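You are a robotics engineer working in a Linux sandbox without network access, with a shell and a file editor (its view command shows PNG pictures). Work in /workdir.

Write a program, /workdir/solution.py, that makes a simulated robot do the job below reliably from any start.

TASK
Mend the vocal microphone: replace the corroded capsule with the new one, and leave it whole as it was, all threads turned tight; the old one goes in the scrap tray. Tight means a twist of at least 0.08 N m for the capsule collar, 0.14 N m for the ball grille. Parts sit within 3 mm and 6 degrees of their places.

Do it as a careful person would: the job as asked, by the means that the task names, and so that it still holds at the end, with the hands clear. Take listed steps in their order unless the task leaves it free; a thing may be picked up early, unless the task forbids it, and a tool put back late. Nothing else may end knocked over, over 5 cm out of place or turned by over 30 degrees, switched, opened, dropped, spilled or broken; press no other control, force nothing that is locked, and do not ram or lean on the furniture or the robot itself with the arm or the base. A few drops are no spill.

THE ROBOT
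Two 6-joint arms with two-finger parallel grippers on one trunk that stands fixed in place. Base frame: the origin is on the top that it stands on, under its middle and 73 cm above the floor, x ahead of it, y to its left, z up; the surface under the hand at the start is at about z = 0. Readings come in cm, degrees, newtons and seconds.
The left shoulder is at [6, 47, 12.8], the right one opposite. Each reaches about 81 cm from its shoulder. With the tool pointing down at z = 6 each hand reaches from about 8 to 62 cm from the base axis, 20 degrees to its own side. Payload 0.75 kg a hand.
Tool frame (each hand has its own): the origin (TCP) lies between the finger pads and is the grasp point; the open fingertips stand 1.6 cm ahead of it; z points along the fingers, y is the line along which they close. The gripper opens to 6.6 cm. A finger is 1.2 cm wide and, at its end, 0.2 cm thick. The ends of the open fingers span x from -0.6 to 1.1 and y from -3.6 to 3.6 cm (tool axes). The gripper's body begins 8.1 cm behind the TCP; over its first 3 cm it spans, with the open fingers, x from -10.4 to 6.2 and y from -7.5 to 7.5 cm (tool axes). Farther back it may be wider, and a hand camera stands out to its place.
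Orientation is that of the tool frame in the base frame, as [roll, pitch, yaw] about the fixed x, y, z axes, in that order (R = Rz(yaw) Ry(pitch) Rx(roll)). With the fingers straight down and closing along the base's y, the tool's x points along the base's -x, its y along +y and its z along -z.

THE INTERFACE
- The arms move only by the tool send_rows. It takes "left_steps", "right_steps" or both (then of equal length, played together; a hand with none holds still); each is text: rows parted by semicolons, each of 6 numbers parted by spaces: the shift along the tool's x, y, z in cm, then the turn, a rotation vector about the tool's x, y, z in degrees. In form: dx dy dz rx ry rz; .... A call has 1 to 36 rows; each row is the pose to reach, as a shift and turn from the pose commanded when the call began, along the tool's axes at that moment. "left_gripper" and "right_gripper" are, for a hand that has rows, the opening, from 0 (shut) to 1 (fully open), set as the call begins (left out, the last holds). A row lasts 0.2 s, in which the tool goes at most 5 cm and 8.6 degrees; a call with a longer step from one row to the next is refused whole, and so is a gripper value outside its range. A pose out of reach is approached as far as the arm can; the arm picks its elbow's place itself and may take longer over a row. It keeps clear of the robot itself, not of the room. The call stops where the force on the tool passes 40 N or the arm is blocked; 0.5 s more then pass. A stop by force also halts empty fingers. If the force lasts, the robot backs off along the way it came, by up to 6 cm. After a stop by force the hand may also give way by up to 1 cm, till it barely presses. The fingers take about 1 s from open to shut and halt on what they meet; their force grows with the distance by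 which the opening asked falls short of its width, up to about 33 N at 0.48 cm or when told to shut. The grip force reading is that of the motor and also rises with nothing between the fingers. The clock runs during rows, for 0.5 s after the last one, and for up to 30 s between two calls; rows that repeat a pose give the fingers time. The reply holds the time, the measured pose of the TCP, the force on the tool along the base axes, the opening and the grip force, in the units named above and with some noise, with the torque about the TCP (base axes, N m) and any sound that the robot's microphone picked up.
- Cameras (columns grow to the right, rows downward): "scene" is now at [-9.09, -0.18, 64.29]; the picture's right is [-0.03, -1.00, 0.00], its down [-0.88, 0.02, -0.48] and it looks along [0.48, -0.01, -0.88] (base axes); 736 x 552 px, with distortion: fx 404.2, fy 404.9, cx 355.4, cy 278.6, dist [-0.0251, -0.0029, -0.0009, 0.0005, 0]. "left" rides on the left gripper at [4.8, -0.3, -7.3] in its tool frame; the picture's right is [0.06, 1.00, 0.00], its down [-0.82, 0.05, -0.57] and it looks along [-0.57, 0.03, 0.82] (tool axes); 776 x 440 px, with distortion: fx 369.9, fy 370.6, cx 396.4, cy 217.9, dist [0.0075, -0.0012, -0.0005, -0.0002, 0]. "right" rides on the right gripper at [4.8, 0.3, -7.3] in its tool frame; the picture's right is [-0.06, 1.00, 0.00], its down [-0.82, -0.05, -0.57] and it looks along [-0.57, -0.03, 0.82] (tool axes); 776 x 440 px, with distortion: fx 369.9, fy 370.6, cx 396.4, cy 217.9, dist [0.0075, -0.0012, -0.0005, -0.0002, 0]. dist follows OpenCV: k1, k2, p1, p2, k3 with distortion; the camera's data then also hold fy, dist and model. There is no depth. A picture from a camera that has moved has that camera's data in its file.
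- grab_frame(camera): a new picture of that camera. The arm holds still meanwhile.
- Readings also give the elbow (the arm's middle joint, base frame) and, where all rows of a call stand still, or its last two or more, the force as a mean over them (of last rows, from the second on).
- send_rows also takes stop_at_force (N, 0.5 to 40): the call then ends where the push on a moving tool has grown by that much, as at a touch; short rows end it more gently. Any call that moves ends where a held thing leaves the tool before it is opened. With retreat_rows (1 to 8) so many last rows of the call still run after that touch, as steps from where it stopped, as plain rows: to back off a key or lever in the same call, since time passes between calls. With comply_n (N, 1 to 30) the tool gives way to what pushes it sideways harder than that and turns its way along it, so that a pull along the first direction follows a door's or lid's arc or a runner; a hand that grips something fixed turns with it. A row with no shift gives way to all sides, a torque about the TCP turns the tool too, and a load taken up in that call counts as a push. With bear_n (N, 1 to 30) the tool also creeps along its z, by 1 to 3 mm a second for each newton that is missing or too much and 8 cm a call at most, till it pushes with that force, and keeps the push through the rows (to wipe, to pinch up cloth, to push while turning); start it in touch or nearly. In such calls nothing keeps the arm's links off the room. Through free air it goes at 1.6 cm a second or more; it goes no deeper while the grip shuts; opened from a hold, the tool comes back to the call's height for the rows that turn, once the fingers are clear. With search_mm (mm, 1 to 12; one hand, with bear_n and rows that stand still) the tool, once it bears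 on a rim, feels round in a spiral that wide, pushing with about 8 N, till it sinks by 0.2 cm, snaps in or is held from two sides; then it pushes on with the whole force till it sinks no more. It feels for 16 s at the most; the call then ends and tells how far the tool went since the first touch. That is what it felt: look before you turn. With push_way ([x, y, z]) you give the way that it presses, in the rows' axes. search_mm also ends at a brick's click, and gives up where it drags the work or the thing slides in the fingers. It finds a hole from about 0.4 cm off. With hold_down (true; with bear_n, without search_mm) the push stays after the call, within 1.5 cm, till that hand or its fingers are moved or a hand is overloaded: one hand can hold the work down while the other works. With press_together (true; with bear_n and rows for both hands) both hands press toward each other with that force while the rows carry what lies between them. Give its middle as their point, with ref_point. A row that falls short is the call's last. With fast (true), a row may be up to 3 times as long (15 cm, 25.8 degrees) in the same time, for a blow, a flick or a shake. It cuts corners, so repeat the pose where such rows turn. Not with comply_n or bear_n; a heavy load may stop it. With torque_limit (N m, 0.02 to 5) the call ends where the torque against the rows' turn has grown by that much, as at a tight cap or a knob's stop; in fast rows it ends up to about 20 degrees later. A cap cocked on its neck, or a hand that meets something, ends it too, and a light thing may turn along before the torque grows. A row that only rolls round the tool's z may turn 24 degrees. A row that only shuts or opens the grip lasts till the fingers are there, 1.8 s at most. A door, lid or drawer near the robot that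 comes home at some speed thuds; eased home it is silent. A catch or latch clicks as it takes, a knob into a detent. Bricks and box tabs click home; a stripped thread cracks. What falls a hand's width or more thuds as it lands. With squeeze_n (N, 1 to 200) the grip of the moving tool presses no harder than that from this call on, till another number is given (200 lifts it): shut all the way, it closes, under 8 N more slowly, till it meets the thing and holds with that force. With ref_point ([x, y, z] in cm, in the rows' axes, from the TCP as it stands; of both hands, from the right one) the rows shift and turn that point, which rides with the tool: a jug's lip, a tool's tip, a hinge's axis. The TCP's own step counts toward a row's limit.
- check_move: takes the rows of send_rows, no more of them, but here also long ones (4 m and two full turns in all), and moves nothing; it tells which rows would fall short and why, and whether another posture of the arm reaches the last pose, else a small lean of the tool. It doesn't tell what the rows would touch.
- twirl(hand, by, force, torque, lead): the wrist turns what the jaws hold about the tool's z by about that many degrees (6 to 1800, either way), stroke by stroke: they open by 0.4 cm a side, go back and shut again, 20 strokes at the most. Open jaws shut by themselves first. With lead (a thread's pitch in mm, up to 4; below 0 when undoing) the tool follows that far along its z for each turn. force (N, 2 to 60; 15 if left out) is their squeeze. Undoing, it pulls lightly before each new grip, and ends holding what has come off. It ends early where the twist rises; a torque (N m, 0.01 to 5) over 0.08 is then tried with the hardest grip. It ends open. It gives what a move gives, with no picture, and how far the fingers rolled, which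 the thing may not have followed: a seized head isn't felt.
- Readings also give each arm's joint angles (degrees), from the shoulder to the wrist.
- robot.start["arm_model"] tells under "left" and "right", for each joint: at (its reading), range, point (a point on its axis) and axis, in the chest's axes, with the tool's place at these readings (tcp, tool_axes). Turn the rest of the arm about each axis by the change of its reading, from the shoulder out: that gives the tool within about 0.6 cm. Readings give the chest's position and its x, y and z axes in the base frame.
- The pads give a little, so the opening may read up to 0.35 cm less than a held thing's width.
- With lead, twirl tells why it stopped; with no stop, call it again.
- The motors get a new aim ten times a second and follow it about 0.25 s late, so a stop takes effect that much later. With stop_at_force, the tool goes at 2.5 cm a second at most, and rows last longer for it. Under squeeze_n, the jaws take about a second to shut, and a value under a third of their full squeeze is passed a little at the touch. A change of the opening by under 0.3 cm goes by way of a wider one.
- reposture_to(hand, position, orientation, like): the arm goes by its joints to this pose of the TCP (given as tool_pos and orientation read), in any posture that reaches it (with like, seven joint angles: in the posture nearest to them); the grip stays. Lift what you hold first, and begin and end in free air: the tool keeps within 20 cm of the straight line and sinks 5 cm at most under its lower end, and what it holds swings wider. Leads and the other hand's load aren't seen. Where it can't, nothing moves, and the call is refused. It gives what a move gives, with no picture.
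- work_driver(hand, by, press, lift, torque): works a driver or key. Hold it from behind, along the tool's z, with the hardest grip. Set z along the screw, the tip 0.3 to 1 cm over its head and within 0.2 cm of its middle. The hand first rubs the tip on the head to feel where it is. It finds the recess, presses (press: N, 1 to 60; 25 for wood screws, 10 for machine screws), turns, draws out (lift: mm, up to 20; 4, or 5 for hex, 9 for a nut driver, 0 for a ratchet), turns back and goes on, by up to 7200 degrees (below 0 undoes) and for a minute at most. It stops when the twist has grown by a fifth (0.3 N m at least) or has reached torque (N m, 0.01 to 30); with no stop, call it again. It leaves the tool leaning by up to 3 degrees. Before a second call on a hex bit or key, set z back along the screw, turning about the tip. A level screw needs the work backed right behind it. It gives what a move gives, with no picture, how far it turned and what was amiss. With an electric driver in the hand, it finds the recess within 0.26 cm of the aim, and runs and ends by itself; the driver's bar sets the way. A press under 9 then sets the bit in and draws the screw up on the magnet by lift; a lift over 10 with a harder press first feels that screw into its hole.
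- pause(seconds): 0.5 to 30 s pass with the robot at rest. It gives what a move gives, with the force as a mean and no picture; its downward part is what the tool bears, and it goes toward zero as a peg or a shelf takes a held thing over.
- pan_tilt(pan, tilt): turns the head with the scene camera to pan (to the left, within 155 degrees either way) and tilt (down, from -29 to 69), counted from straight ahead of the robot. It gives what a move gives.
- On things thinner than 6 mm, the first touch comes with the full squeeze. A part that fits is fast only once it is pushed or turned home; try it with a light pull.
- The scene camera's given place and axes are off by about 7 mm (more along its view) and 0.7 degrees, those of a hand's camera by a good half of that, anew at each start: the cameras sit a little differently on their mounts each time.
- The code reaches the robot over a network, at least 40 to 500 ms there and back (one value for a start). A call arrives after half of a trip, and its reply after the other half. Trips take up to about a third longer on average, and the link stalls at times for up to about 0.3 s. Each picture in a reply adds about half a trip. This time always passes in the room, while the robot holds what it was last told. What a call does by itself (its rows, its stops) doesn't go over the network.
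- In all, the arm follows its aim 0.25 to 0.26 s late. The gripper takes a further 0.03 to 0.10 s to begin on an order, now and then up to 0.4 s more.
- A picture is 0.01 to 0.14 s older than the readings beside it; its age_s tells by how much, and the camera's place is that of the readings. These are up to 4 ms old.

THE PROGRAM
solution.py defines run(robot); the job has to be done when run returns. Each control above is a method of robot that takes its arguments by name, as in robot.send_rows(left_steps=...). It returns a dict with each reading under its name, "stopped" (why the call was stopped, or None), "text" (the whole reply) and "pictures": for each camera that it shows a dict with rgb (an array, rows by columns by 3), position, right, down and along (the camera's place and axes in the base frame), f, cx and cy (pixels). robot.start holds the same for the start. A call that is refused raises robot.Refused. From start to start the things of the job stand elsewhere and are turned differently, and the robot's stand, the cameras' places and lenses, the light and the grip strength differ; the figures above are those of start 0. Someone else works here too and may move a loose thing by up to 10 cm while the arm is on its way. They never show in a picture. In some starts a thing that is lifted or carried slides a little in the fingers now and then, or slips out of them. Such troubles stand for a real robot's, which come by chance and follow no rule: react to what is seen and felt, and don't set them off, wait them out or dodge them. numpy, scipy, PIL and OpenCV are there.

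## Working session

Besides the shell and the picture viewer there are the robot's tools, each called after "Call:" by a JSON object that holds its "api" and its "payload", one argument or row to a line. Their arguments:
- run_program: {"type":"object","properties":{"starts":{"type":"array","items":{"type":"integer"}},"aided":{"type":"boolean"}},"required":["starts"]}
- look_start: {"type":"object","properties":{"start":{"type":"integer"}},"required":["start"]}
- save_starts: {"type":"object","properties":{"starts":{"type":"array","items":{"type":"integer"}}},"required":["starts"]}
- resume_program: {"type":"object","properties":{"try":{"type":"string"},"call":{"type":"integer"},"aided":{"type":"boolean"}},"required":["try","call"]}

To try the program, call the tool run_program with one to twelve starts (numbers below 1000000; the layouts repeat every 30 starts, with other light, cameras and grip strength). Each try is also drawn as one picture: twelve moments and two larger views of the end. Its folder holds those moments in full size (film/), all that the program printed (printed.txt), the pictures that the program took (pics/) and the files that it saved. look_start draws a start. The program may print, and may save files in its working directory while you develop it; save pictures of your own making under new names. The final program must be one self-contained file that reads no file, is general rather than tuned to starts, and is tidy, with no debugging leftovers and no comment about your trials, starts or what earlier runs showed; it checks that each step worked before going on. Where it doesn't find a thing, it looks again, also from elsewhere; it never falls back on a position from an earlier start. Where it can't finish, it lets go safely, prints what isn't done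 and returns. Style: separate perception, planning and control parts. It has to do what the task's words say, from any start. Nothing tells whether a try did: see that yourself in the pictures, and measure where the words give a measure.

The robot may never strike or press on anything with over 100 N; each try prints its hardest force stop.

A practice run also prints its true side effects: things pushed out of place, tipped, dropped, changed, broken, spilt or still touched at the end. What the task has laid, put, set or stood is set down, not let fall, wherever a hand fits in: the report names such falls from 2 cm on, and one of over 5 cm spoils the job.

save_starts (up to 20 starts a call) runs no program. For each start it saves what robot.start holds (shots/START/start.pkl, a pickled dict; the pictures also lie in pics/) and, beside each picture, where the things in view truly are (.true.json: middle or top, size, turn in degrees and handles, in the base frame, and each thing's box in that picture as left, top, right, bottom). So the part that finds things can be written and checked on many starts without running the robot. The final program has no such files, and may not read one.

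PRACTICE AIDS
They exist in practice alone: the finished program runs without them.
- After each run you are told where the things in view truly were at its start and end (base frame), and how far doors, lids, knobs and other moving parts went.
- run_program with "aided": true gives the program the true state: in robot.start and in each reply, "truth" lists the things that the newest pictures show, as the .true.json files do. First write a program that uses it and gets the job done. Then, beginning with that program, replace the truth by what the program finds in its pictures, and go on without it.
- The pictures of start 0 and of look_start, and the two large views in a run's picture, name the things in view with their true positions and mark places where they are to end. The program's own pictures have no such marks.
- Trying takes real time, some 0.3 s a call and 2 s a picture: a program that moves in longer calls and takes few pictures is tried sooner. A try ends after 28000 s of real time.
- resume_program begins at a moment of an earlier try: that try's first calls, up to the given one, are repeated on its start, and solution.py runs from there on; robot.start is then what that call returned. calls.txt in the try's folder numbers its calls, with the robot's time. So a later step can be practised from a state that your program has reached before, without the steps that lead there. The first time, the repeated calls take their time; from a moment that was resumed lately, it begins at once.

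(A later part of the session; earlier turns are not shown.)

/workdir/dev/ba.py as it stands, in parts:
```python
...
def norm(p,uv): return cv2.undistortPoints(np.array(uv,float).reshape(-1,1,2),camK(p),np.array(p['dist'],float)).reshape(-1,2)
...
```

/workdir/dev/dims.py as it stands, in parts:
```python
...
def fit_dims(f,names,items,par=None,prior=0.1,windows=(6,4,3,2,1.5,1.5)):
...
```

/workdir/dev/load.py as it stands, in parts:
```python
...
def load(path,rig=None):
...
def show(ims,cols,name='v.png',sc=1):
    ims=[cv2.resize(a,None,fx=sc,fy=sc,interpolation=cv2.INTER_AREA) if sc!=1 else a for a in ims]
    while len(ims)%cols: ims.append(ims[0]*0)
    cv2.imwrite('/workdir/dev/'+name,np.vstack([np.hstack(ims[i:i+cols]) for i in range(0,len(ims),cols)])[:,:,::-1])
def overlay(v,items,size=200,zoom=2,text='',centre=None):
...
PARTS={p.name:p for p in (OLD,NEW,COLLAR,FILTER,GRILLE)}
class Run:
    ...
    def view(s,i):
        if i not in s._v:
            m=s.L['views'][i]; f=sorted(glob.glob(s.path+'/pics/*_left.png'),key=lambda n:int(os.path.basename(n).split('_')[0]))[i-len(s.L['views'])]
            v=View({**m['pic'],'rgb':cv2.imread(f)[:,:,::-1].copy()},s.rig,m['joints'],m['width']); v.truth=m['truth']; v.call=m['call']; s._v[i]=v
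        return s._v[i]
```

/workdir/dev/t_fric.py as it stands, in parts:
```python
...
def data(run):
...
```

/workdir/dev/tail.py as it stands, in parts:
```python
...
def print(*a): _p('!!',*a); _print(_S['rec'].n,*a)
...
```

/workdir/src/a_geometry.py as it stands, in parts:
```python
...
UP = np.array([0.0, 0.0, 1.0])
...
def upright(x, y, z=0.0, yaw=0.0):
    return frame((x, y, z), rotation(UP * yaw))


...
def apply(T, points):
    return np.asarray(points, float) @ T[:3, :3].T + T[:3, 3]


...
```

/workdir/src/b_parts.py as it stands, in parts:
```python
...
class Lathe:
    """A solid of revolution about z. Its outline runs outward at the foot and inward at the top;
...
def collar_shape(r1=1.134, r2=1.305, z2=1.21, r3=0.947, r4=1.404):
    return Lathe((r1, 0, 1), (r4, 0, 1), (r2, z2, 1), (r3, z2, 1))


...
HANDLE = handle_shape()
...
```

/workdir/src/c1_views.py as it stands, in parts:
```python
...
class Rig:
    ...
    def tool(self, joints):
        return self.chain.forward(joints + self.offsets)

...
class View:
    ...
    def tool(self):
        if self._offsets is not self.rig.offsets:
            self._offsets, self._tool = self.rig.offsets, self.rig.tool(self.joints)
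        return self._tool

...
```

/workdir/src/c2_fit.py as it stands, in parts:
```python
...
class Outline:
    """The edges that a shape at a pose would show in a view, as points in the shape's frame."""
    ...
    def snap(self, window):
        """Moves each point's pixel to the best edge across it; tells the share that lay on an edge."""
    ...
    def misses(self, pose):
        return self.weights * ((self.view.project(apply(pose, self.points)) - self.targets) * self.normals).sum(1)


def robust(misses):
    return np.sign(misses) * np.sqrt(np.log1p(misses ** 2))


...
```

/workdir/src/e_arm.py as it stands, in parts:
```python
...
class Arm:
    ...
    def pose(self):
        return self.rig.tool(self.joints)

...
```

```bash
cd /workdir; grep -v "creep.*True" runs/029_start3/trace.txt | cut -c1-220 | sed -n '14,200p'; echo; grep -v "creep.*True" runs/029_start0/trace.txt | cut -c1-200 | head -28
```

```text
 131  pick filter [19.98  0.71 14.45]z[0. 0. 1.]
 153   find_held filter [0.28 0.13 2.01]z[-0.01 -0.   -1.  ] sup 0.68 err[-0.17  0.51 -0.2 ] tilt 0/0 0.2s
 153 park filter@[0.28 0.13 2.01]z[-0.01 -0.   -1.  ]
 153  parking -> [23. 21.  0.]z[0. 0. 1.] 0.1s
 153  set_down [23. 21.  0.]z[0. 0. 1.]
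 155   find_held filter [0.27 0.13 2.  ]z[-0.  0. -1.] sup 0.67 err[-0.34  0.55 -0.17] tilt 1/1 0.2s
 165    creep 2.61->1.60 False err [ 0.03 -0.04  0.22] F [-1.7  0.4 12.7] n 4
 174 take_off collar
 174  unscrew collar
 174   stroke -> 15 0.0s
 245   find_held collar [0.53 0.13 1.75]z[-0.01 -0.01 -1.  ] sup 0.71 err[-0.2   0.61  0.09] tilt 0/0 0.2s
 245 park collar@[0.53 0.13 1.75]z[-0.01 -0.01 -1.  ]
 245  parking -> [ 7. 18.  0.]z[0. 0. 1.] 0.2s
 245  set_down [ 7. 18.  0.]z[0. 0. 1.]
 247   find_held collar [0.52 0.12 1.75]z[-0. -0. -1.] sup 0.76 err[-0.4   0.58  0.03] tilt 1/1 0.3s
 256    creep 2.39->1.35 False err [-0.08 -0.2   0.53] F [-0.8  0.  13.2] n 3
 265 take_off corroded
 269  pick corroded [19.98  0.71 12.5 ]z[0. 0. 1.]
 285   SOUND ['heard: pop']
 292   find_held corroded [0.24 0.17 3.48]z[-0.   -0.01 -1.  ] sup 0.64 err[-0.18  0.55 -0.14] tilt 1/0 0.2s
 292 scrap corroded@[0.24 0.17 3.48]z[-0.   -0.01 -1.  ]
 292  set_down [ 22.83 -12.92   0.48]z[-0.04  0.17  0.98]
 294   find_held corroded [0.1  0.13 3.53]z[ 0.02 -0.   -1.  ] sup 0.71 err[ 0.07 -0.09 -0.04] tilt 11/10 0.2s
 294 !! Setback: a pose is out of reach
 294 recover
 295 scrap corroded@[0.1  0.13 3.53]z[ 0.02 -0.   -1.  ]
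 295  set_down [ 22.95 -13.36   0.55]z[-0.09  0.33  0.94]
 297   find_held corroded [0.14 0.11 3.57]z[-0.01  0.01 -1.  ] sup 0.67 err[-0.06  0.39 -0.14] tilt 18/18 0.2s
 312    creep 4.57->3.55 False err [-0.04 -0.12  0.17] F [ 0.  -2.7  7.2] n 7
 322  check_scrap
 326   holds -> True 0.0s
 326 fetch new
 326  find new
 326   inspect new [26.   2.5]
 330    find_resting new [26.37  2.41 -0.09]z[0. 0. 1.] sup 0.66 err[-0.29  0.65 -0.11] tilt 0/0 3.3s
 330  pick new [26.37  2.41 -0.09]z[0. 0. 1.]
 332   find_again new [26.35  2.35 -0.18]z[0. 0. 1.] sup 0.71 err[-0.3   0.59 -0.2 ] tilt 0/0 0.2s
 355   find_held new [1.13 0.13 3.03]z[-0.33 -0.   -0.95] sup 0.71 err[-0.32  0.6  -0.12] tilt 1/0 0.2s
 355 fitting -> -75 0.0s
 355 fit new
 355  slide_on [0. 0.]
 355   fitting -> -75 0.0s
 357   find_held new [1.16 0.14 3.02]z[-0.33 -0.01 -0.94] sup 0.71 err[-0.19  0.61 -0.08] tilt 1/1 0.2s
 372    settle [ 0.04 -0.08 -0.08 -0.2  -0.05  0.15] n 10
 378   SOUND ['heard: snap']
 380    creep 17.20->14.83 False err [ 0.05 -0.03  0.63] F [ 1.1 -1.8 12.5] n 8
 390 secure new
 394  find_on_microphone new [19.98  0.69 12.36]z[ 0. -0.  1.] sup 0.64 err[-0.19  0.58 -0.17] tilt 0/0 0.3s
 394 fetch collar
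 394  pick collar [ 7. 18.  0.]z[0. 0. 1.]
 396   find_again collar [ 6.85 17.85 -0.01]z[0. 0. 1.] sup 0.74 err[-0.39  0.44 -0.1 ] tilt 0/0 0.2s
 415   find_held collar [0.31 0.12 1.64]z[ 0.    0.01 -1.  ] sup 0.75 err[-0.3   0.55  0.11] tilt 0/0 0.2s
 415 fitting -> -75 0.0s
 415 fit collar
 415  slide_on [0. 0.]
 415   fitting -> -75 0.0s
 417   find_held collar [0.33 0.12 1.62]z[-0.  0. -1.] sup 0.70 err[-0.2   0.62  0.07] tilt 1/0 0.2s
 431    settle [ 0.04 -0.03  0.25 -0.1  -0.1  -0.16] n 10
 445    creep 18.57->14.17 False err [ 0.03 -0.03  1.02] F [ 1.2 -3.  14.8] n 14
 454 secure collar
 458  find_on_microphone collar [19.9   0.75 13.49]z[0.02 0.01 1.  ] sup 0.64 err[-0.25  0.64 -0.  ] tilt 1/0 0.4s
 458  stroke -> 15 0.0s
 475  tighten collar
 475   stroke -> 15 0.0s
 479    roll 180 did 180 twist -0.01 w 2.64 [19.86  0.61 15.4 ]
 491    settle [ 0.01  0.08 -0.01  0.12  0.03 -0.01] n 10
 493    roll 180 did 179 twist 0.09 w 2.67 [19.72  0.56 15.21]
 498    roll 180 did 179 twist 0.02 w 2.63 [19.81  0.58 15.09]
 503    roll 180 did 180 twist 0.04 w 2.67 [19.79  0.58 15.28]
 509    roll 180 did 179 twist 0.06 w 2.69 [19.75  0.57 14.88]
 514    roll 180 did 180 twist 0.03 w 2.67 [19.78  0.56 15.02]
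 519   STOP stopped in row 7 (left hand): the torque grew by the amount asked; the commanded pose is now the measured one
 519    roll 180 did 45 twist -0.10 w 2.65 [20.1   0.51 15.  ]
 529   twists [-0.03, 0.0, 0.15, 0.11, 0.2, 0.16, 0.18, 0.25, 0.3, 0.28, 0.3]
 541  find_on_microphone collar [19.94  0.72 13.16]z[0.02 0.   1.  ] sup 0.66 err[-0.21  0.62 -0.03] tilt 1/0 0.4s
 541 fetch filter
 541  pick filter [23. 21.  0.]z[0. 0. 1.]
 543   find_again filter [22.95 21.01 -0.  ]z[0. 0. 1.] sup 0.01 err[-0.11 -5.62 -0.05] tilt 0/0 0.2s
 543 !! Setback: the pop filter isn't where it was
 543 recover
 546 fetch filter
 546  find filter
 546   inspect filter [23. 21.]
 554    find_resting filter [22.61 27.3  -0.09]z[0. 0. 1.] sup 0.68 err[-0.45  0.67 -0.14] tilt 0/0 3.8s
 554  pick filter [22.61 27.3  -0.09]z[0. 0. 1.]
 556   find_again filter [22.64 27.26 -0.18]z[0. 0. 1.] sup 0.75 err[-0.42  0.63 -0.23] tilt 0/0 0.2s
 575   find_held filter [0.33 0.13 2.19]z[-0.  0. -1.] sup 0.68 err[-0.36  0.58 -0.24] tilt 0/0 0.2s
 575 fitting -> -75 0.0s
 575 fit filter
 575  slide_on [0. 0.]
 575   fitting -> -75 0.0s
 577   find_held filter [0.33 0.13 2.2 ]z[-0. -0. -1.] sup 0.70 err[-0.16  0.54 -0.22] tilt 1/1 0.2s
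 590    settle [ 0.03 -0.   -0.08  0.15  0.06  0.19] n 6
 600    creep 18.82->15.75 False err [ 0.04 -0.04  0.67] F [ 2.8 -7.  11.2] n 10
 609 secure filter
 613  find_on_microphone filter [19.95  0.75 14.33]z[-0.  0.  1.] sup 0.71 err[-0.21  0.55 -0.12] tilt 0/0 0.3s
 613 fetch grille
 613  pick grille [26. 12.  0.]z[0. 0. 1.]
 615   find_again grille [26.07 12.13 -0.04]z[0. 0. 1.] sup 0.56 err[-0.31  0.67 -0.01] tilt 0/0 0.3s
 634   find_held grille [0.27 0.09 3.32]z[ 0.    0.01 -1.  ] sup 0.66 err[-0.36  0.61 -0.09] tilt 1/0 0.5s
 634 fitting -> -75 0.0s
 634 fit grille
 634  slide_on [0. 0.]
 634   fitting -> -75 0.0s
 636   find_held grille [0.27 0.09 3.32]z[ 0.    0.01 -1.  ] sup 0.70 err[-0.19  0.57  0.02] tilt 1/1 0.5s
 649    settle [-0.01  0.04 -0.    0.06 -0.01 -0.35] n 6
 668    creep 20.91->14.91 False err [ 0.05 -0.09  0.91] F [ 3.  -8.1 12.9] n 19
 677 secure grille
 681  find_on_microphone grille [19.97  0.69 12.49]z[0. 0. 1.] sup 0.63 err[-0.19  0.59  0.02] tilt 0/0 0.8s
 681  stroke -> 15 0.0s
 695  tighten grille
 695   stroke -> 15 0.0s
 699    roll 180 did 180 twist 0.02 w 4.92 [19.79  0.54 15.85]
 709    settle [ 0.02  0.07 -0.08  0.09  0.12  0.04] n 8
 711    roll 180 did 179 twist 0.11 w 4.91 [19.72  0.52 15.79]
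 718    roll 180 did 179 twist 0.06 w 5.05 [19.82  0.57 15.89]
 726    roll 180 did 180 twist 0.01 w 4.88 [19.78  0.54 15.59]
 730    roll 180 did 180 twist 0.02 w 4.88 [19.75  0.53 15.53]
 736   STOP stopped in row 22 (left hand): the torque grew by the amount asked; the commanded pose is now the measured one
 736    roll 180 did 161 twist -0.13 w 4.91 [19.8   0.49 15.63]
 755   twists [0.12, 0.15, 0.19, 0.18, 0.26, 0.22, 0.23, 0.28, 0.28, 0.29, 0.58]
 766  find_on_microphone grille [19.97  0.71 12.2 ]z[0. 0. 1.] sup 0.64 err[-0.19  0.61  0.03] tilt 0/0 0.7s
 766 check_scrap
 769 !! Setback: the arm fell short
 769 recover
 772 check_scrap
 776  holds -> True 0.0s
 776 !! END real 1094s cpu 51s ['new', 'collar', 'filter', 'grille'] True

   0 sweep 0
  30 mic [20.23  0.02] errors [ 0.   -0.38 -0.3  -0.81  0.55  0.34 -0.27 -0.16 -0.01  0.26  0.13] tray [ 19.36 -13.81] stand [array([17.5, 13. ])] new [20.5 18.5]
  30 take_off grille
  30  unscrew grille
  30   stroke -> 15 0.0s
 105   find_held grille [ 0.51 -0.    3.38]z[ 0. -0. -1.] sup 0.73 err[-0.04 -0.12  0.  ] tilt 0/0 0.4s
 105 park grille@[ 0.51 -0.    3.38]z[ 0. -0. -1.]
 105  parking -> [27. 11.  0.]z[0. 0. 1.] 0.1s
 105  set_down [27. 11.  0.]z[0. 0. 1.]
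 107   find_held grille [ 0.49 -0.02  3.38]z[ 0.01  0.01 -1.  ] sup 0.69 err[ 0.14 -0.15  0.07] tilt 1/0 0.4s
 117    creep 4.06->2.98 False err [ 0.02 -0.06  0.43] F [-0.2  1.1 14.1] n 4
 127 take_off filter
 127  pick filter [20.23  0.02 14.45]z[0. 0. 1.]
 149   find_held filter [0.5  0.   2.13]z[ 0.02 -0.   -1.  ] sup 0.77 err[ 0.03 -0.13 -0.11] tilt 2/0 0.2s
 149 park filter@[0.5  0.   2.13]z[ 0.02 -0.   -1.  ]
 149  parking -> [32.  3.  0.]z[0. 0. 1.] 0.3s
 149  set_down [32.  3.  0.]z[0. 0. 1.]
 151   find_held filter [ 0.5  -0.    2.49]z[ 0.02  0.   -1.  ] sup 0.74 err[ 0.06 -0.19 -0.07] tilt 0/2 0.2s
 160    creep 3.27->2.08 False err [0.04 0.02 0.32] F [ 3.3 -4.5  6.3] n 3
 170 take_off collar
 170  unscrew collar
 170   stroke -> 15 0.0s
 236   find_held collar [ 0.37 -0.    1.39]z[ 0.01  0.   -1.  ] sup 0.74 err[ 0.02 -0.08  0.03] tilt 0/0 0.2s
 236 park collar@[ 0.37 -0.    1.39]z[ 0.01  0.   -1.  ]
 236  parking -> None 7.9s
 236 !! Setback: there is no place for the capsule collar
 236 recover
 237 park collar@[ 0.37 -0.    1.39]z[ 0.01  0.   -1.  ]
```

```bash
cd /workdir; sed -n '24,40p' runs/029_start0/trace.txt | cut -c1-200; head -2 runs/029_start3/trace.txt; python3 - <<'E'
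import pickle,numpy as np
np.set_printoptions(precision=2,suppress=True,linewidth=220)
for run,rng in (('029_start0',[(214,236)]),('029_start3',[(292,298),(765,776)])):
  L=pickle.load(open(f'runs/{run}/log.pkl','rb'))
  for r in L['log']:
    if any(a<=r[0]<=b for a,b in rng): print(r[0],r[2],r[3],r[4],np.array(r[5])[[0,1,3,4,5,6]],r[6],r[8],r[9])
E
```

```text
 149  parking -> [32.  3.  0.]z[0. 0. 1.] 0.3s
 149  set_down [32.  3.  0.]z[0. 0. 1.]
 151   find_held filter [ 0.5  -0.    2.49]z[ 0.02  0.   -1.  ] sup 0.74 err[ 0.06 -0.19 -0.07] tilt 0/2 0.2s
 157    creep 6.39->3.18 True err [-0.03  0.    0.08] F [-1.4  1.2  1.5] n 5
 160    creep 3.27->2.08 False err [0.04 0.02 0.32] F [ 3.3 -4.5  6.3] n 3
 169    creep 2.43->8.42 True err [-0.05 -0.06  0.05] F [ 0.6 -0.9 -4.6] n 7
 170 take_off collar
 170  unscrew collar
 170   stroke -> 15 0.0s
 181    creep 19.89->14.95 True err [ 0.04 -0.01 -0.08] F [ 0.6 -5.5  1.4] n 8
 227    creep 14.92->16.12 True err [-0.01 -0.03 -0.06] F [-1.9  5.7 -2.6] n 3
 235    creep 16.06->20.25 True err [-0.1   0.09  0.02] F [-2.6  5.9 -4. ] n 8
 236   find_held collar [ 0.37 -0.    1.39]z[ 0.01  0.   -1.  ] sup 0.74 err[ 0.02 -0.08  0.03] tilt 0/0 0.2s
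 236 park collar@[ 0.37 -0.    1.39]z[ 0.01  0.   -1.  ]
 236  parking -> None 7.9s
 236 !! Setback: there is no place for the capsule collar
 236 recover
   0 sweep 0
  30 mic [19.98  0.71] errors [ 0.36  0.3  -3.18  1.24  0.07 -0.11 -0.54  0.07  0.1  -0.55 -0.38] tray [ 22.71 -12.36] stand [array([16.5, 13.5])] new [26.   2.5]
214 {'left_gripper': 0.0, 'squeeze_n': 200} [19.89, 0.34, 15.09] [-178.8, 0.4, 14.6] [ 73.3  27.5  65.6   0.3  88.1 -92.1] [1.7, -5.8, 1.0] 2.64 None
215 {} [20.3, 0.44, 15.13] [178.9, -0.2, -165.7] [72.8 27.4 65.6  0.2 88.  87.1] [2.8, -6.3, 4.9] 2.64 None
216 {'left_gripper': 0.6060606060606061, 'squeeze_n': 200} [20.32, 0.45, 15.13] [178.9, -0.1, -165.6] [72.8 27.4 65.7  0.1 88.  87.2] [0.0, 0.2, 0.5] 4.07 None
217 {} [19.91, 0.33, 15.11] [-179.0, 0.4, 15.3] [ 73.2  27.4  65.7   0.4  87.9 -91.6] [-1.4, 2.3, -2.0] 4.07 None
218 {} [19.85, 0.41, 15.14] [-178.7, 0.6, 14.4] [ 73.2  27.4  65.7   0.5  88.2 -92.4] [-2.2, 6.5, -2.5] 4.07 None
219 {'left_gripper': 0.0, 'squeeze_n': 200} [19.86, 0.33, 15.2] [-178.8, 0.5, 14.4] [ 73.3  27.5  65.4   0.4  88.3 -92.4] [-1.3, 6.4, 0.2] 2.68 None
220 {} [20.3, 0.44, 15.21] [178.9, -0.3, -165.8] [72.8 27.5 65.3  0.3 88.2 87. ] [-0.6, 2.9, 1.3] 2.68 None
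221 {'left_gripper': 0.6060606060606061, 'squeeze_n': 200} [19.93, 0.32, 15.21] [178.9, -0.5, -165.7] [73.2 27.5 65.4  0.5 88.3 87.4] [0.0, 1.7, -0.1] 4.05 None
222 {} [20.32, 0.43, 15.21] [178.9, -0.5, -165.6] [72.7 27.5 65.3  0.5 88.3 87. ] [-0.3, 2.0, 0.5] 4.05 None
223 {} [20.32, 0.49, 15.08] [178.8, -0.5, -165.6] [72.7 27.5 65.6  0.4 88.1 87. ] [1.1, -4.2, 2.1] 4.05 None
224 {'left_gripper': 0.0, 'squeeze_n': 200} [20.34, 0.48, 14.73] [178.9, -0.4, -165.6] [72.7 27.5 66.3  0.4 87.4 87. ] [0.8, -5.6, 1.1] 2.62 None
225 {} [20.32, 0.46, 15.18] [178.9, -0.4, -165.6] [72.7 27.5 65.4  0.4 88.2 87. ] [-1.4, 5.8, -2.8] 2.62 None
226 {} [20.33, 0.51, 15.37] [178.8, -0.5, -165.6] [72.7 27.5 65.   0.4 88.7 87. ] [-1.0, 5.3, -3.1] 2.62 None
227 {} [20.33, 0.44, 15.87] [178.8, -0.4, -165.6] [72.7 27.5 64.1  0.4 89.6 87. ] [-1.9, 5.7, -2.6] 2.62 None
228 {} [20.4, 0.44, 16.27] [178.9, -0.2, -165.7] [72.7 27.5 63.3  0.2 90.3 87. ] [-0.7, 0.9, -3.5] 2.62 None
229 {} [20.4, 0.43, 16.81] [178.9, -0.3, -165.7] [72.7 27.5 62.3  0.3 91.3 87. ] [-1.1, 2.4, -3.8] 2.62 None
230 {} [20.36, 0.47, 17.36] [178.8, -0.3, -165.7] [72.7 27.5 61.2  0.3 92.5 87. ] [-1.1, 1.8, -3.3] 2.62 None
231 {} [20.32, 0.42, 18.16] [179.0, -0.4, -165.7] [72.7 27.5 59.7  0.4 93.9 87. ] [-1.6, 5.5, -3.2] 2.62 None
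232 {} [20.23, 0.46, 18.94] [178.9, -0.7, -165.8] [72.7 27.5 58.2  0.6 95.4 87. ] [-2.0, 7.0, -3.5] 2.62 None
233 {} [20.41, 0.49, 19.88] [179.1, -0.1, -165.3] [72.8 27.6 56.2  0.1 97.  87.4] [-2.5, 9.0, -3.6] 2.62 None
234 {} [20.39, 0.4, 19.57] [179.2, -0.3, -165.3] [72.7 27.7 56.7  0.3 96.5 87.4] [0.9, -3.2, 2.1] 2.62 None
235 {} [20.25, 0.54, 20.08] [178.8, -0.5, -165.7] [72.8 27.7 55.7  0.5 97.8 87. ] [-2.6, 5.9, -4.0] 2.62 None
293 {} [22.01, -13.37, 8.82] [-176.5, 11.4, 104.8] [73.9 62.4 14.1  3.8 92.1 -1.2] [-0.4, 1.4, -0.2] 1.66 None
295 {'seconds': 1.5} [22.01, -13.41, 8.87] [-176.5, 11.5, 104.7] [73.9 62.4 14.   3.8 92.1 -1.2] [-1.2, 2.0, 0.6] 1.66 None
296 {} [21.67, -12.71, 9.0] [-176.3, 20.0, 106.6] [74.2 43.7 51.4  3.7 65.  -0.9] [4.3, -14.8, 0.1] 1.66 None
298 {} [21.67, -12.95, 8.39] [-177.1, 22.1, 106.4] [74.5 42.7 54.9  3.  60.4 -0.7] [4.0, -14.3, -0.4] 1.66 None
765 {} [18.19, -1.13, 21.54] [-179.9, -3.7, -135.5] [ 74.5  28.2  52.2   3.3  97.8 119.5] [3.1, -8.8, 3.7] 6.62 None
767 {} [12.43, -8.13, 14.98] [-177.2, 10.4, 149.8] [85.9 36.5 51.2 -7.  84.2 55.6] [0.7, -15.1, 3.0] 6.62 None
769 {} [12.57, -8.53, 23.16] [-176.8, 11.3, 148.6] [ 85.8  47.7  14.1  -7.7 108.7  51. ] [-0.2, 3.8, -0.3] 6.62 None
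770 {'seconds': 1.5} [12.57, -8.53, 23.18] [-176.7, 11.4, 148.6] [ 85.8  47.8  14.1  -7.7 108.7  51. ] [-0.8, 1.5, -1.1] 6.62 None
771 {'left_gripper': 1.0, 'squeeze_n': 200} [12.57, -8.54, 23.19] [-176.7, 11.4, 148.6] [ 85.8  47.8  14.   -7.7 108.8  51. ] [-0.1, 2.1, -0.6] 6.62 None
772 {'left_gripper': 1.0, 'squeeze_n': 200} [12.57, -8.54, 23.19] [-176.7, 11.4, 148.6] [ 85.8  47.8  14.   -7.7 108.8  51. ] [-0.6, 2.3, -1.0] 6.62 None
773 {} [12.28, -7.66, 15.83] [-176.4, 10.3, 149.3] [85.7 34.6 53.  -6.3 83.6 54.9] [0.0, -12.2, 2.5] 6.62 None
775 {} [27.24, -3.99, 15.96] [-179.9, 16.5, 60.1] [ 62.4  34.9  52.9  14.   83.4 -58.1] [7.1, -12.1, 2.8] 6.62 None
```

View /workdir/runs/029_start3/film.png

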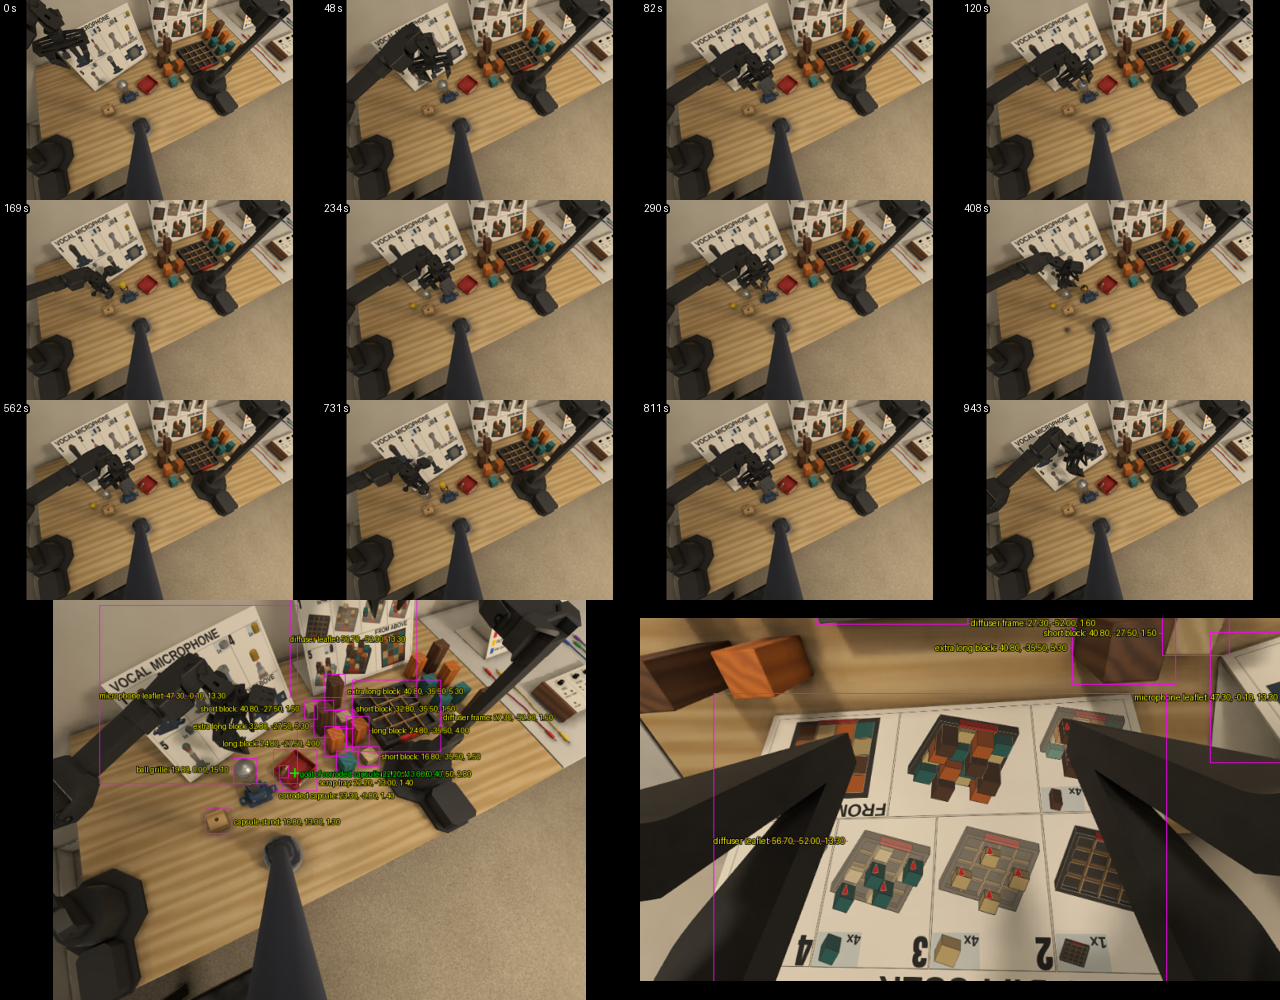

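```bash
cd /workdir; cat > dev/t_still.py <<'E'
import sys; sys.path.insert(0,'dev'); from t_fric import *
for run in ('029_start0','029_start8','029_start3'):
    D=data('runs/'+run); print(run); n=0; out=[]
    for z,a,b in zip(D,D[1:],D[2:]):
        if 'left_gripper' in b['k']:
            d=b['tool'][:3,3]-a['tool'][:3,3]; n+=1
            if abs(d[2])>0.13: out.append(f"{b['n']} g={b['k']['left_gripper']:.1f} d{d} prev{a['tool'][:3,3]-z['tool'][:3,3]} lag{(a['aim']-a['q'])[[1,2,4]]} Fz {a['F'][2]} {b['F'][2]}")
    print(n,len(out)); print('\n'.join(out[:22]))
E
python3 dev/t_still.py
```

```text
029_start0
40 3
72 g=0.0 d[0.01 0.02 0.19] prev[ 0.02 -0.08  0.23] lag[-0.03 -0.62  0.42] Fz -2.8 0.1
195 g=0.0 d[ 0.   -0.    0.21] prev[ 0.04 -0.12  0.13] lag[ 0.01 -0.41  0.38] Fz -2.3 -0.2
224 g=0.0 d[ 0.02 -0.01 -0.35] prev[ 0.    0.06 -0.13] lag[-0.5   0.8  -0.57] Fz 2.1 1.1
029_start8
96 3
52 g=0.9 d[-0.21 -0.13  0.19] prev[ 0.41  0.13 -0.  ] lag[-0.89 -0.4   0.13] Fz -0.2 -3.0
311 g=1.0 d[-0.01 -0.08  0.18] prev[ 0.02 -0.01  0.69] lag[-1.66 -0.78  0.27] Fz -1.9 -2.2
509 g=1.0 d[0.08 0.   0.13] prev[0.02 0.02 0.18] lag[-0.92 -0.68  0.45] Fz -3.4 -3.8Traceback (most recent call last):
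  File "/workdir/dev/t_still.py", line 3, in <module>
    D=data('runs/'+run); print(run); n=0; out=[]
  File "/workdir/dev/t_fric.py", line 8, in data
    tool,J=ch.jacobian(q); Jm=np.vstack([np.degrees(J[:3])/100,J[3:]])
           ~~~~~~~~~~~^^^
  File "/workdir/src/a_geometry.py", line 112, in jacobian
    tool, points, axes = self.links(q)
                         ~~~~~~~~~~^^^
  File "/workdir/src/a_geometry.py", line 104, in links
    R = R @ rotation(self.axes[i] * (q[i] - self.home[i]))
                                     ~^^^
TypeError: 'NoneType' object is not subscriptable
```

```bash
cd /workdir; cat > dev/t1.py <<'E'
import sys; sys.path.insert(0,'dev'); from load import *
R=Run(sys.argv[1]); ims=[]
for f in R.fits:
    if any(w in f['part'] for w in sys.argv[2].split(',')) and f['support']>.2:
      for i in f['views']:
        v=R.view(i); p=PARTS[f['part']]; d=np.linalg.norm(v.pose[:3,3]-f['pose'][:3,3]); size=int(370*(p.shape.height+1.5)/d)
        ims.append(cv2.resize(overlay(v,[(p.shape,f['pose'])],size,420/size,f"{f['call']} {f['kind']}"),(420,420)))
show(ims[:16],4)
E
python3 dev/t1.py runs/029_start8 "new,filter"
```

```text
(no output)
```

View /workdir/dev/v.png

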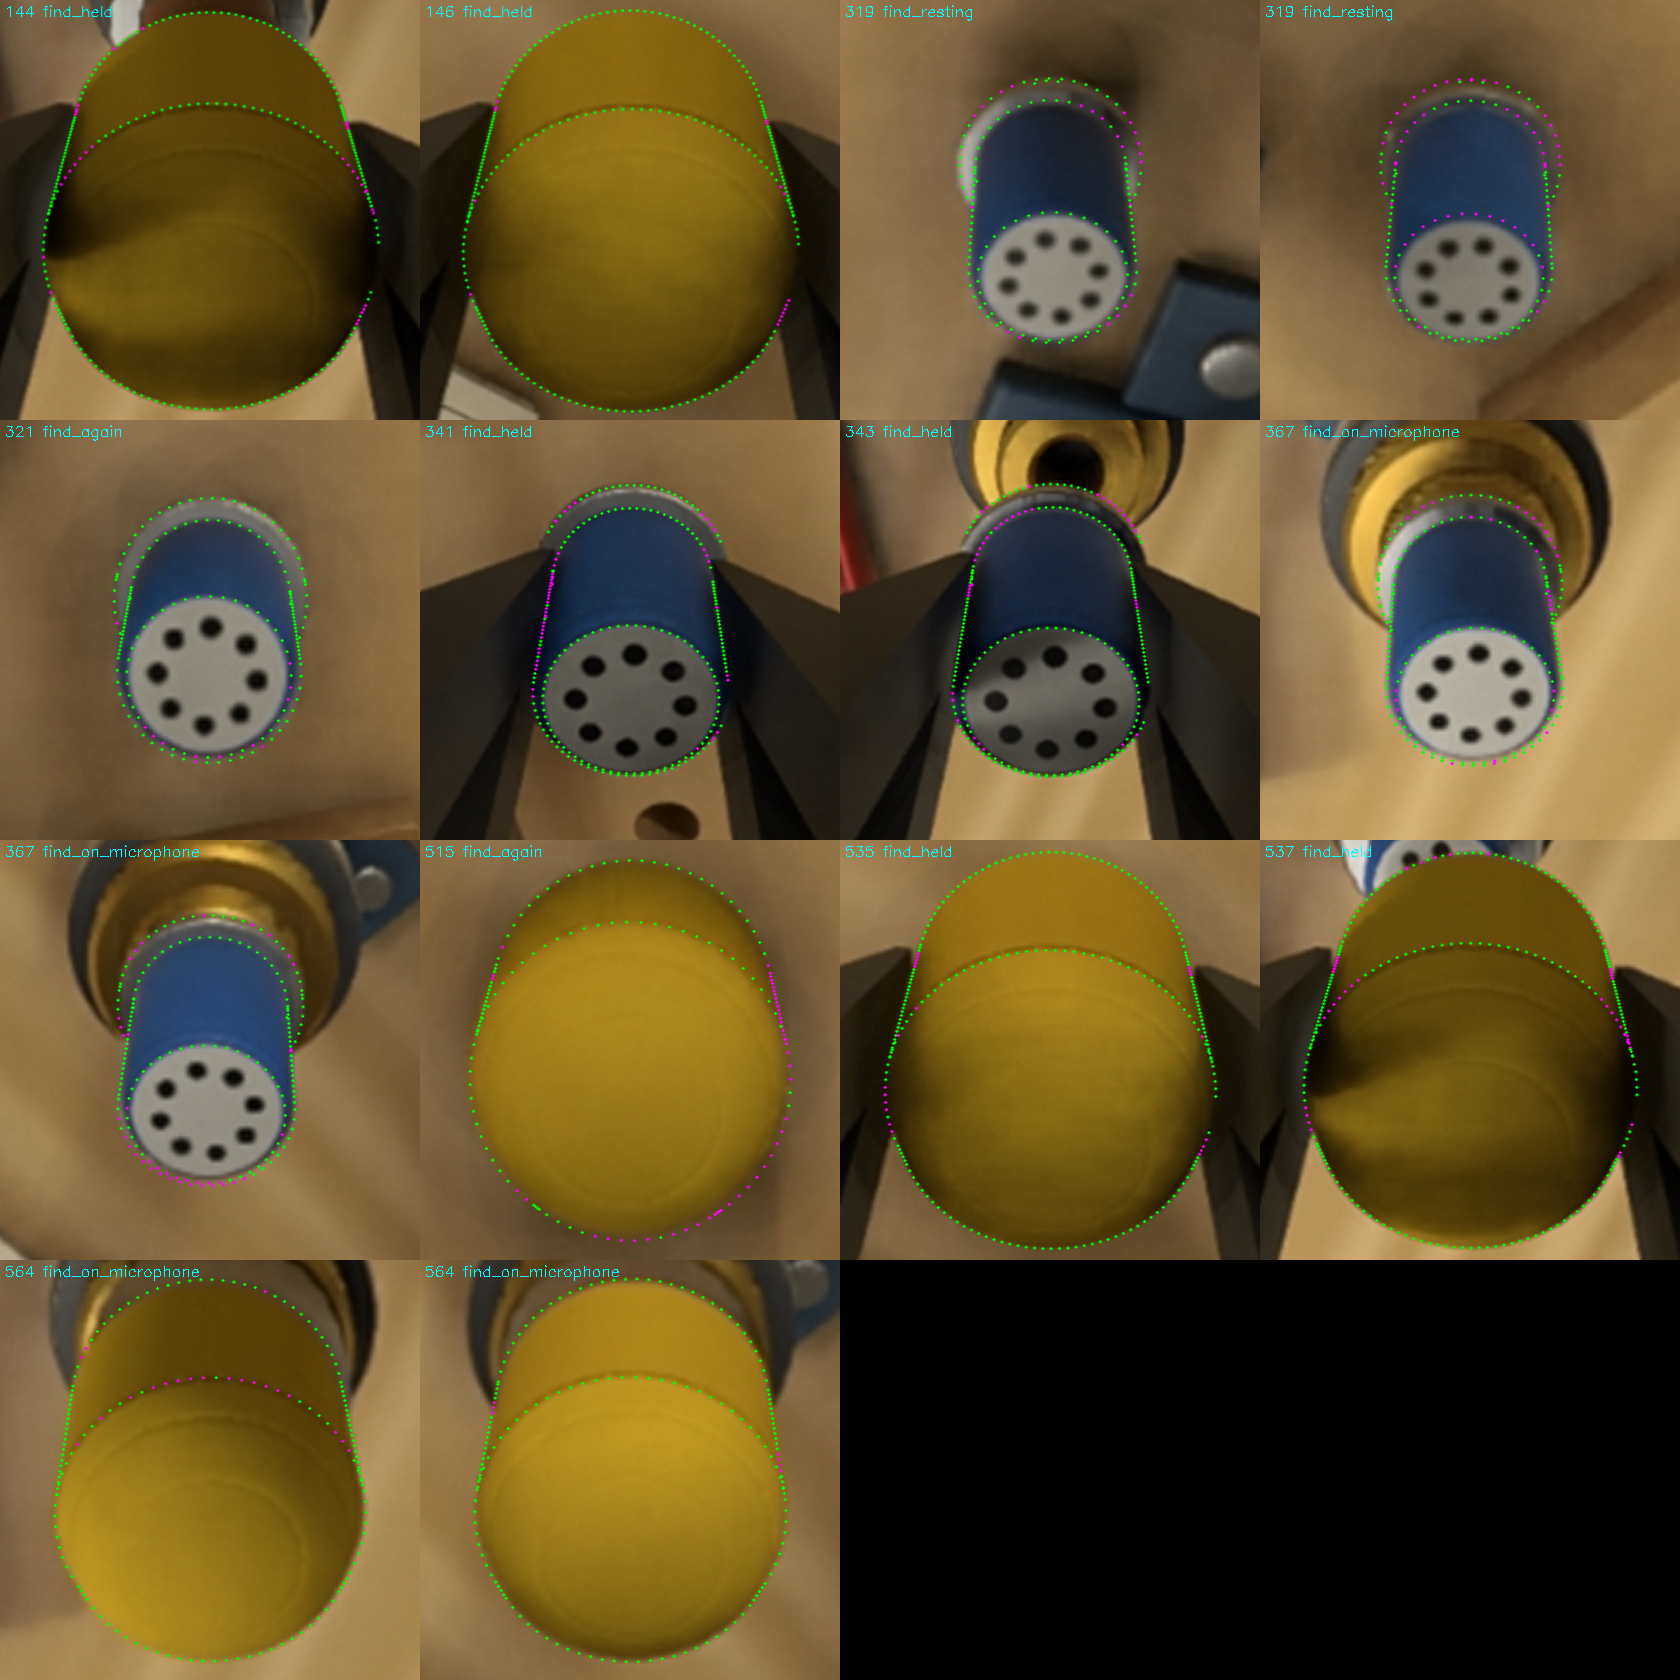

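```bash
cd /workdir; cat > dev/t2.py <<'E'
import sys; sys.path.insert(0,'dev'); from dims import *
RS=[Run('runs/'+r) for r in sys.argv[1:]]
def gather(words):
    items=[]
    for R in RS:
        for f in R.fits:
            if any(w in f['part'] for w in words) and f['support']>.4 and f['true'] is not None:
                V=[R.view(i) for i in f['views']]; p=PARTS[f['part']]; H={'capsule collar':1.3,'pop filter':2.9}.get(p.name,3.95)
                c=apply(f['pose'],UP*p.shape.height/2); c[2]=f['true'][0][2]-(H-p.shape.height)/2
                if f['kind']!='find_held' and f['pose'][2,3]<1: c[2]=p.shape.height/2
                items.append([V,f['pose'],(),c,np.array([1,1,.05]),0 if f['kind']=='find_held' else .3])
    return items
import dims
def run(f,names,words,par=None):
    items=gather(words); H=f(**(par or {})).height
    par=fit_dims(f,names,items,par,windows=(3,2,1.5,1.5,1.5)); sh=f(**par)
    print(len(items),'foot z err',np.array([it[1][2,3]-(it[3][2]-H/2) for it in items]))
    return par
run(capsule_shape,['r2','z2','r3','r4'],['new','corroded'])
run(lambda r1=1.134,r2=1.305,r3=.947,r4=1.404,z2=1.21:collar_shape(r1,r2,z2,r3,r4),['r1','r2','r3','r4','z2'],['collar'])
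run(lambda r2=1.4,z2=2.3,r3=1.25,z3=2.7,r4=.8,r0=1.4:Lathe((1.05,0,1),(r0,0,1),(r2,z2,1),(r3,z3,0),(r4,2.9,0),(0,2.9,0),(0,2.2,0),(1.05,2.2,0)),['r0','r2','z2','r3','z3','r4'],['filter'])
E
python3 dev/t2.py 029_start0 029_start8 029_start3 028_start0
```

```text
{'r2': (1.039, 0.004), 'z2': (1.526, 0.01), 'r3': (0.885, 0.002), 'r4': (0.77, 0.002)}
17 foot z err [-0.01  0.01 -0.01 -0.01 -0.04 -0.05 -0.08  0.01  0.1   0.08 -0.08 -0.05 -0.02  0.01 -0.12  0.02  0.13]
{'r1': (1.17, 0.006), 'r2': (1.312, 0.002), 'r3': (0.953, 0.002), 'r4': (1.401, 0.004), 'z2': (1.288, 0.009)}
18 foot z err [-0.05 -0.11  0.04 -0.03  0.02 -0.09 -0.04 -0.01 -0.03 -0.   -0.05 -0.05  0.01 -0.02 -0.02 -0.04 -0.05 -0.09]
{'r0': (1.401, 0.003), 'r2': (1.381, 0.003), 'z2': (2.206, 0.014), 'r3': (1.244, 0.007), 'z3': (2.588, 0.013), 'r4': (0.8, 0.1)}
17 foot z err [ 0.05  0.09  0.01 -0.03 -0.05 -0.06  0.02 -0.06 -0.02  0.   -0.   -0.04 -0.06 -0.04 -0.02  0.07  0.07]
```

```bash
cd /workdir; python3 - <<'E'
import json,glob
for f in glob.glob('shots/21/pics/*scene*.true.json')+glob.glob('shots/21/*scene*.true.json'):
    d=json.load(open(f)); d=d if isinstance(d,list) else d.get('things',d)
    for t in d:
        if any(w in t['name'] for w in ('capsule','holder','tray','mic')): print(t)
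E
cat > dev/t3.py <<'E'
import sys; sys.path.insert(0,'dev'); from load import *
# single-view fit of what stands on the microphone, from the hover view of slide_on
for r in sys.argv[1:]:
    R=Run('runs/'+r)
    for f in R.fits:
        if f['kind']=='find_held' and np.linalg.norm(f['pose'][:2,3]-R.mic)<1:
            v=R.view(f['views'][0]); p=PARTS[f['part']]; st=[PARTS[n] for n in f['stack']]
            items=[(HANDLE,0)]+[(q.shape,q.home) for q in st]; at=R.mic.copy()
            for w in (5,3,2,1.5):
                O=[(Outline(v,s,upright(*at,h),[(a,upright(*at,b)) for a,b in items if a is not s]+[(p.shape,f['pose'])]),h) for s,h in items]; O=[(o,h) for o,h in O if len(o.points)>3]
                if not O: break
                sup=np.concatenate([o.snap(w) for o,h in O])
                at=least_squares(lambda a:np.r_[robust(np.concatenate([o.misses(upright(*a,h)) for o,h in O])/.7),(a-R.mic)/.1],at).x
            print(r,f['call'],f['part'],at-R.mic,len(sup),'%.2f'%sup.mean(),'tool',v.tool[:2,:2].T@(at-R.mic))
E
python3 dev/t3.py 029_start0 029_start8 029_start3
```

```text
{'name': 'new capsule', 'centre': [19.8, 5.5, 2.9], 'size': [2.2, 2.2, 3.9], 'yaw': -63.0, 'tilt': 0, 'foot_top_z': [0.9, 4.8], 'box': [408, 280, 422, 298]}
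{'name': 'scrap tray', 'top': [13.3, -3.4, 0.4], 'size': [9.2, 8.2], 'yaw': -86.0}
{'name': 'microphone leaflet', 'centre': [45.2, 13.5, 13.3], 'size': [42.0, 19.3, 26.5], 'yaw': -74.0, 'tilt': 0, 'foot_top_z': [0.0, 26.5], 'box': [309, 20, 592, 228]}
{'name': 'capsule stand', 'centre': [16.8, 23.0, 1.3], 'size': [5.0, 5.0, 2.6], 'yaw': -90.0, 'tilt': 0, 'foot_top_z': [0.0, 2.6], 'box': [294, 251, 334, 291]}
029_start0 105 ball grille [-0.02  0.01] 254 0.57 tool [0.01 0.02]
029_start0 149 pop filter [-0.   -0.03] 421 0.58 tool [-0.03 -0.01]
029_start0 236 capsule collar [0.03 0.03] 412 0.61 tool [-0.04  0.02]
029_start8 101 ball grille [-0.01  0.02] 221 0.51 tool [-0.    0.02]
029_start8 144 pop filter [-0.   -0.01] 379 0.57 tool [-0.01 -0.01]
029_start8 239 capsule collar [-0.01  0.01] 391 0.62 tool [0.01 0.01]
029_start8 287 corroded capsule [-0.    0.01] 308 0.50 tool [0.01 0.  ]
029_start8 343 new capsule [-0.03  0.01] 308 0.52 tool [ 0.02 -0.02]
029_start8 392 capsule collar [ 0.01 -0.02] 381 0.51 tool [-0.02  0.  ]
029_start8 416 capsule collar [ 0.02 -0.01] 393 0.54 tool [-0.01  0.02]
029_start8 537 pop filter [-0.   -0.03] 407 0.61 tool [-0.03 -0.01]
029_start8 587 ball grille [-0.06 -0.01] 187 0.51 tool [ 0.01 -0.06]
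029_start3 110 ball grille [-0.04  0.01] 280 0.63 tool [0.04 0.02]
029_start3 153 pop filter [-0.03 -0.02] 429 0.58 tool [-0.01 -0.03]
029_start3 245 capsule collar [-0.05 -0.01] 420 0.66 tool [0.05 0.01]
029_start3 292 corroded capsule [-0.04  0.01] 339 0.60 tool [ 0.02 -0.03]
029_start3 357 new capsule [-0.06  0.05] 300 0.45 tool [ 0.06 -0.04]
029_start3 417 capsule collar [0.01 0.  ] 405 0.54 tool [-0.    0.01]
029_start3 577 pop filter [-0.02 -0.04] 439 0.61 tool [-0.03 -0.03]
029_start3 636 ball grille [-0.02  0.04] 305 0.61 tool [ 0.04 -0.01]
```

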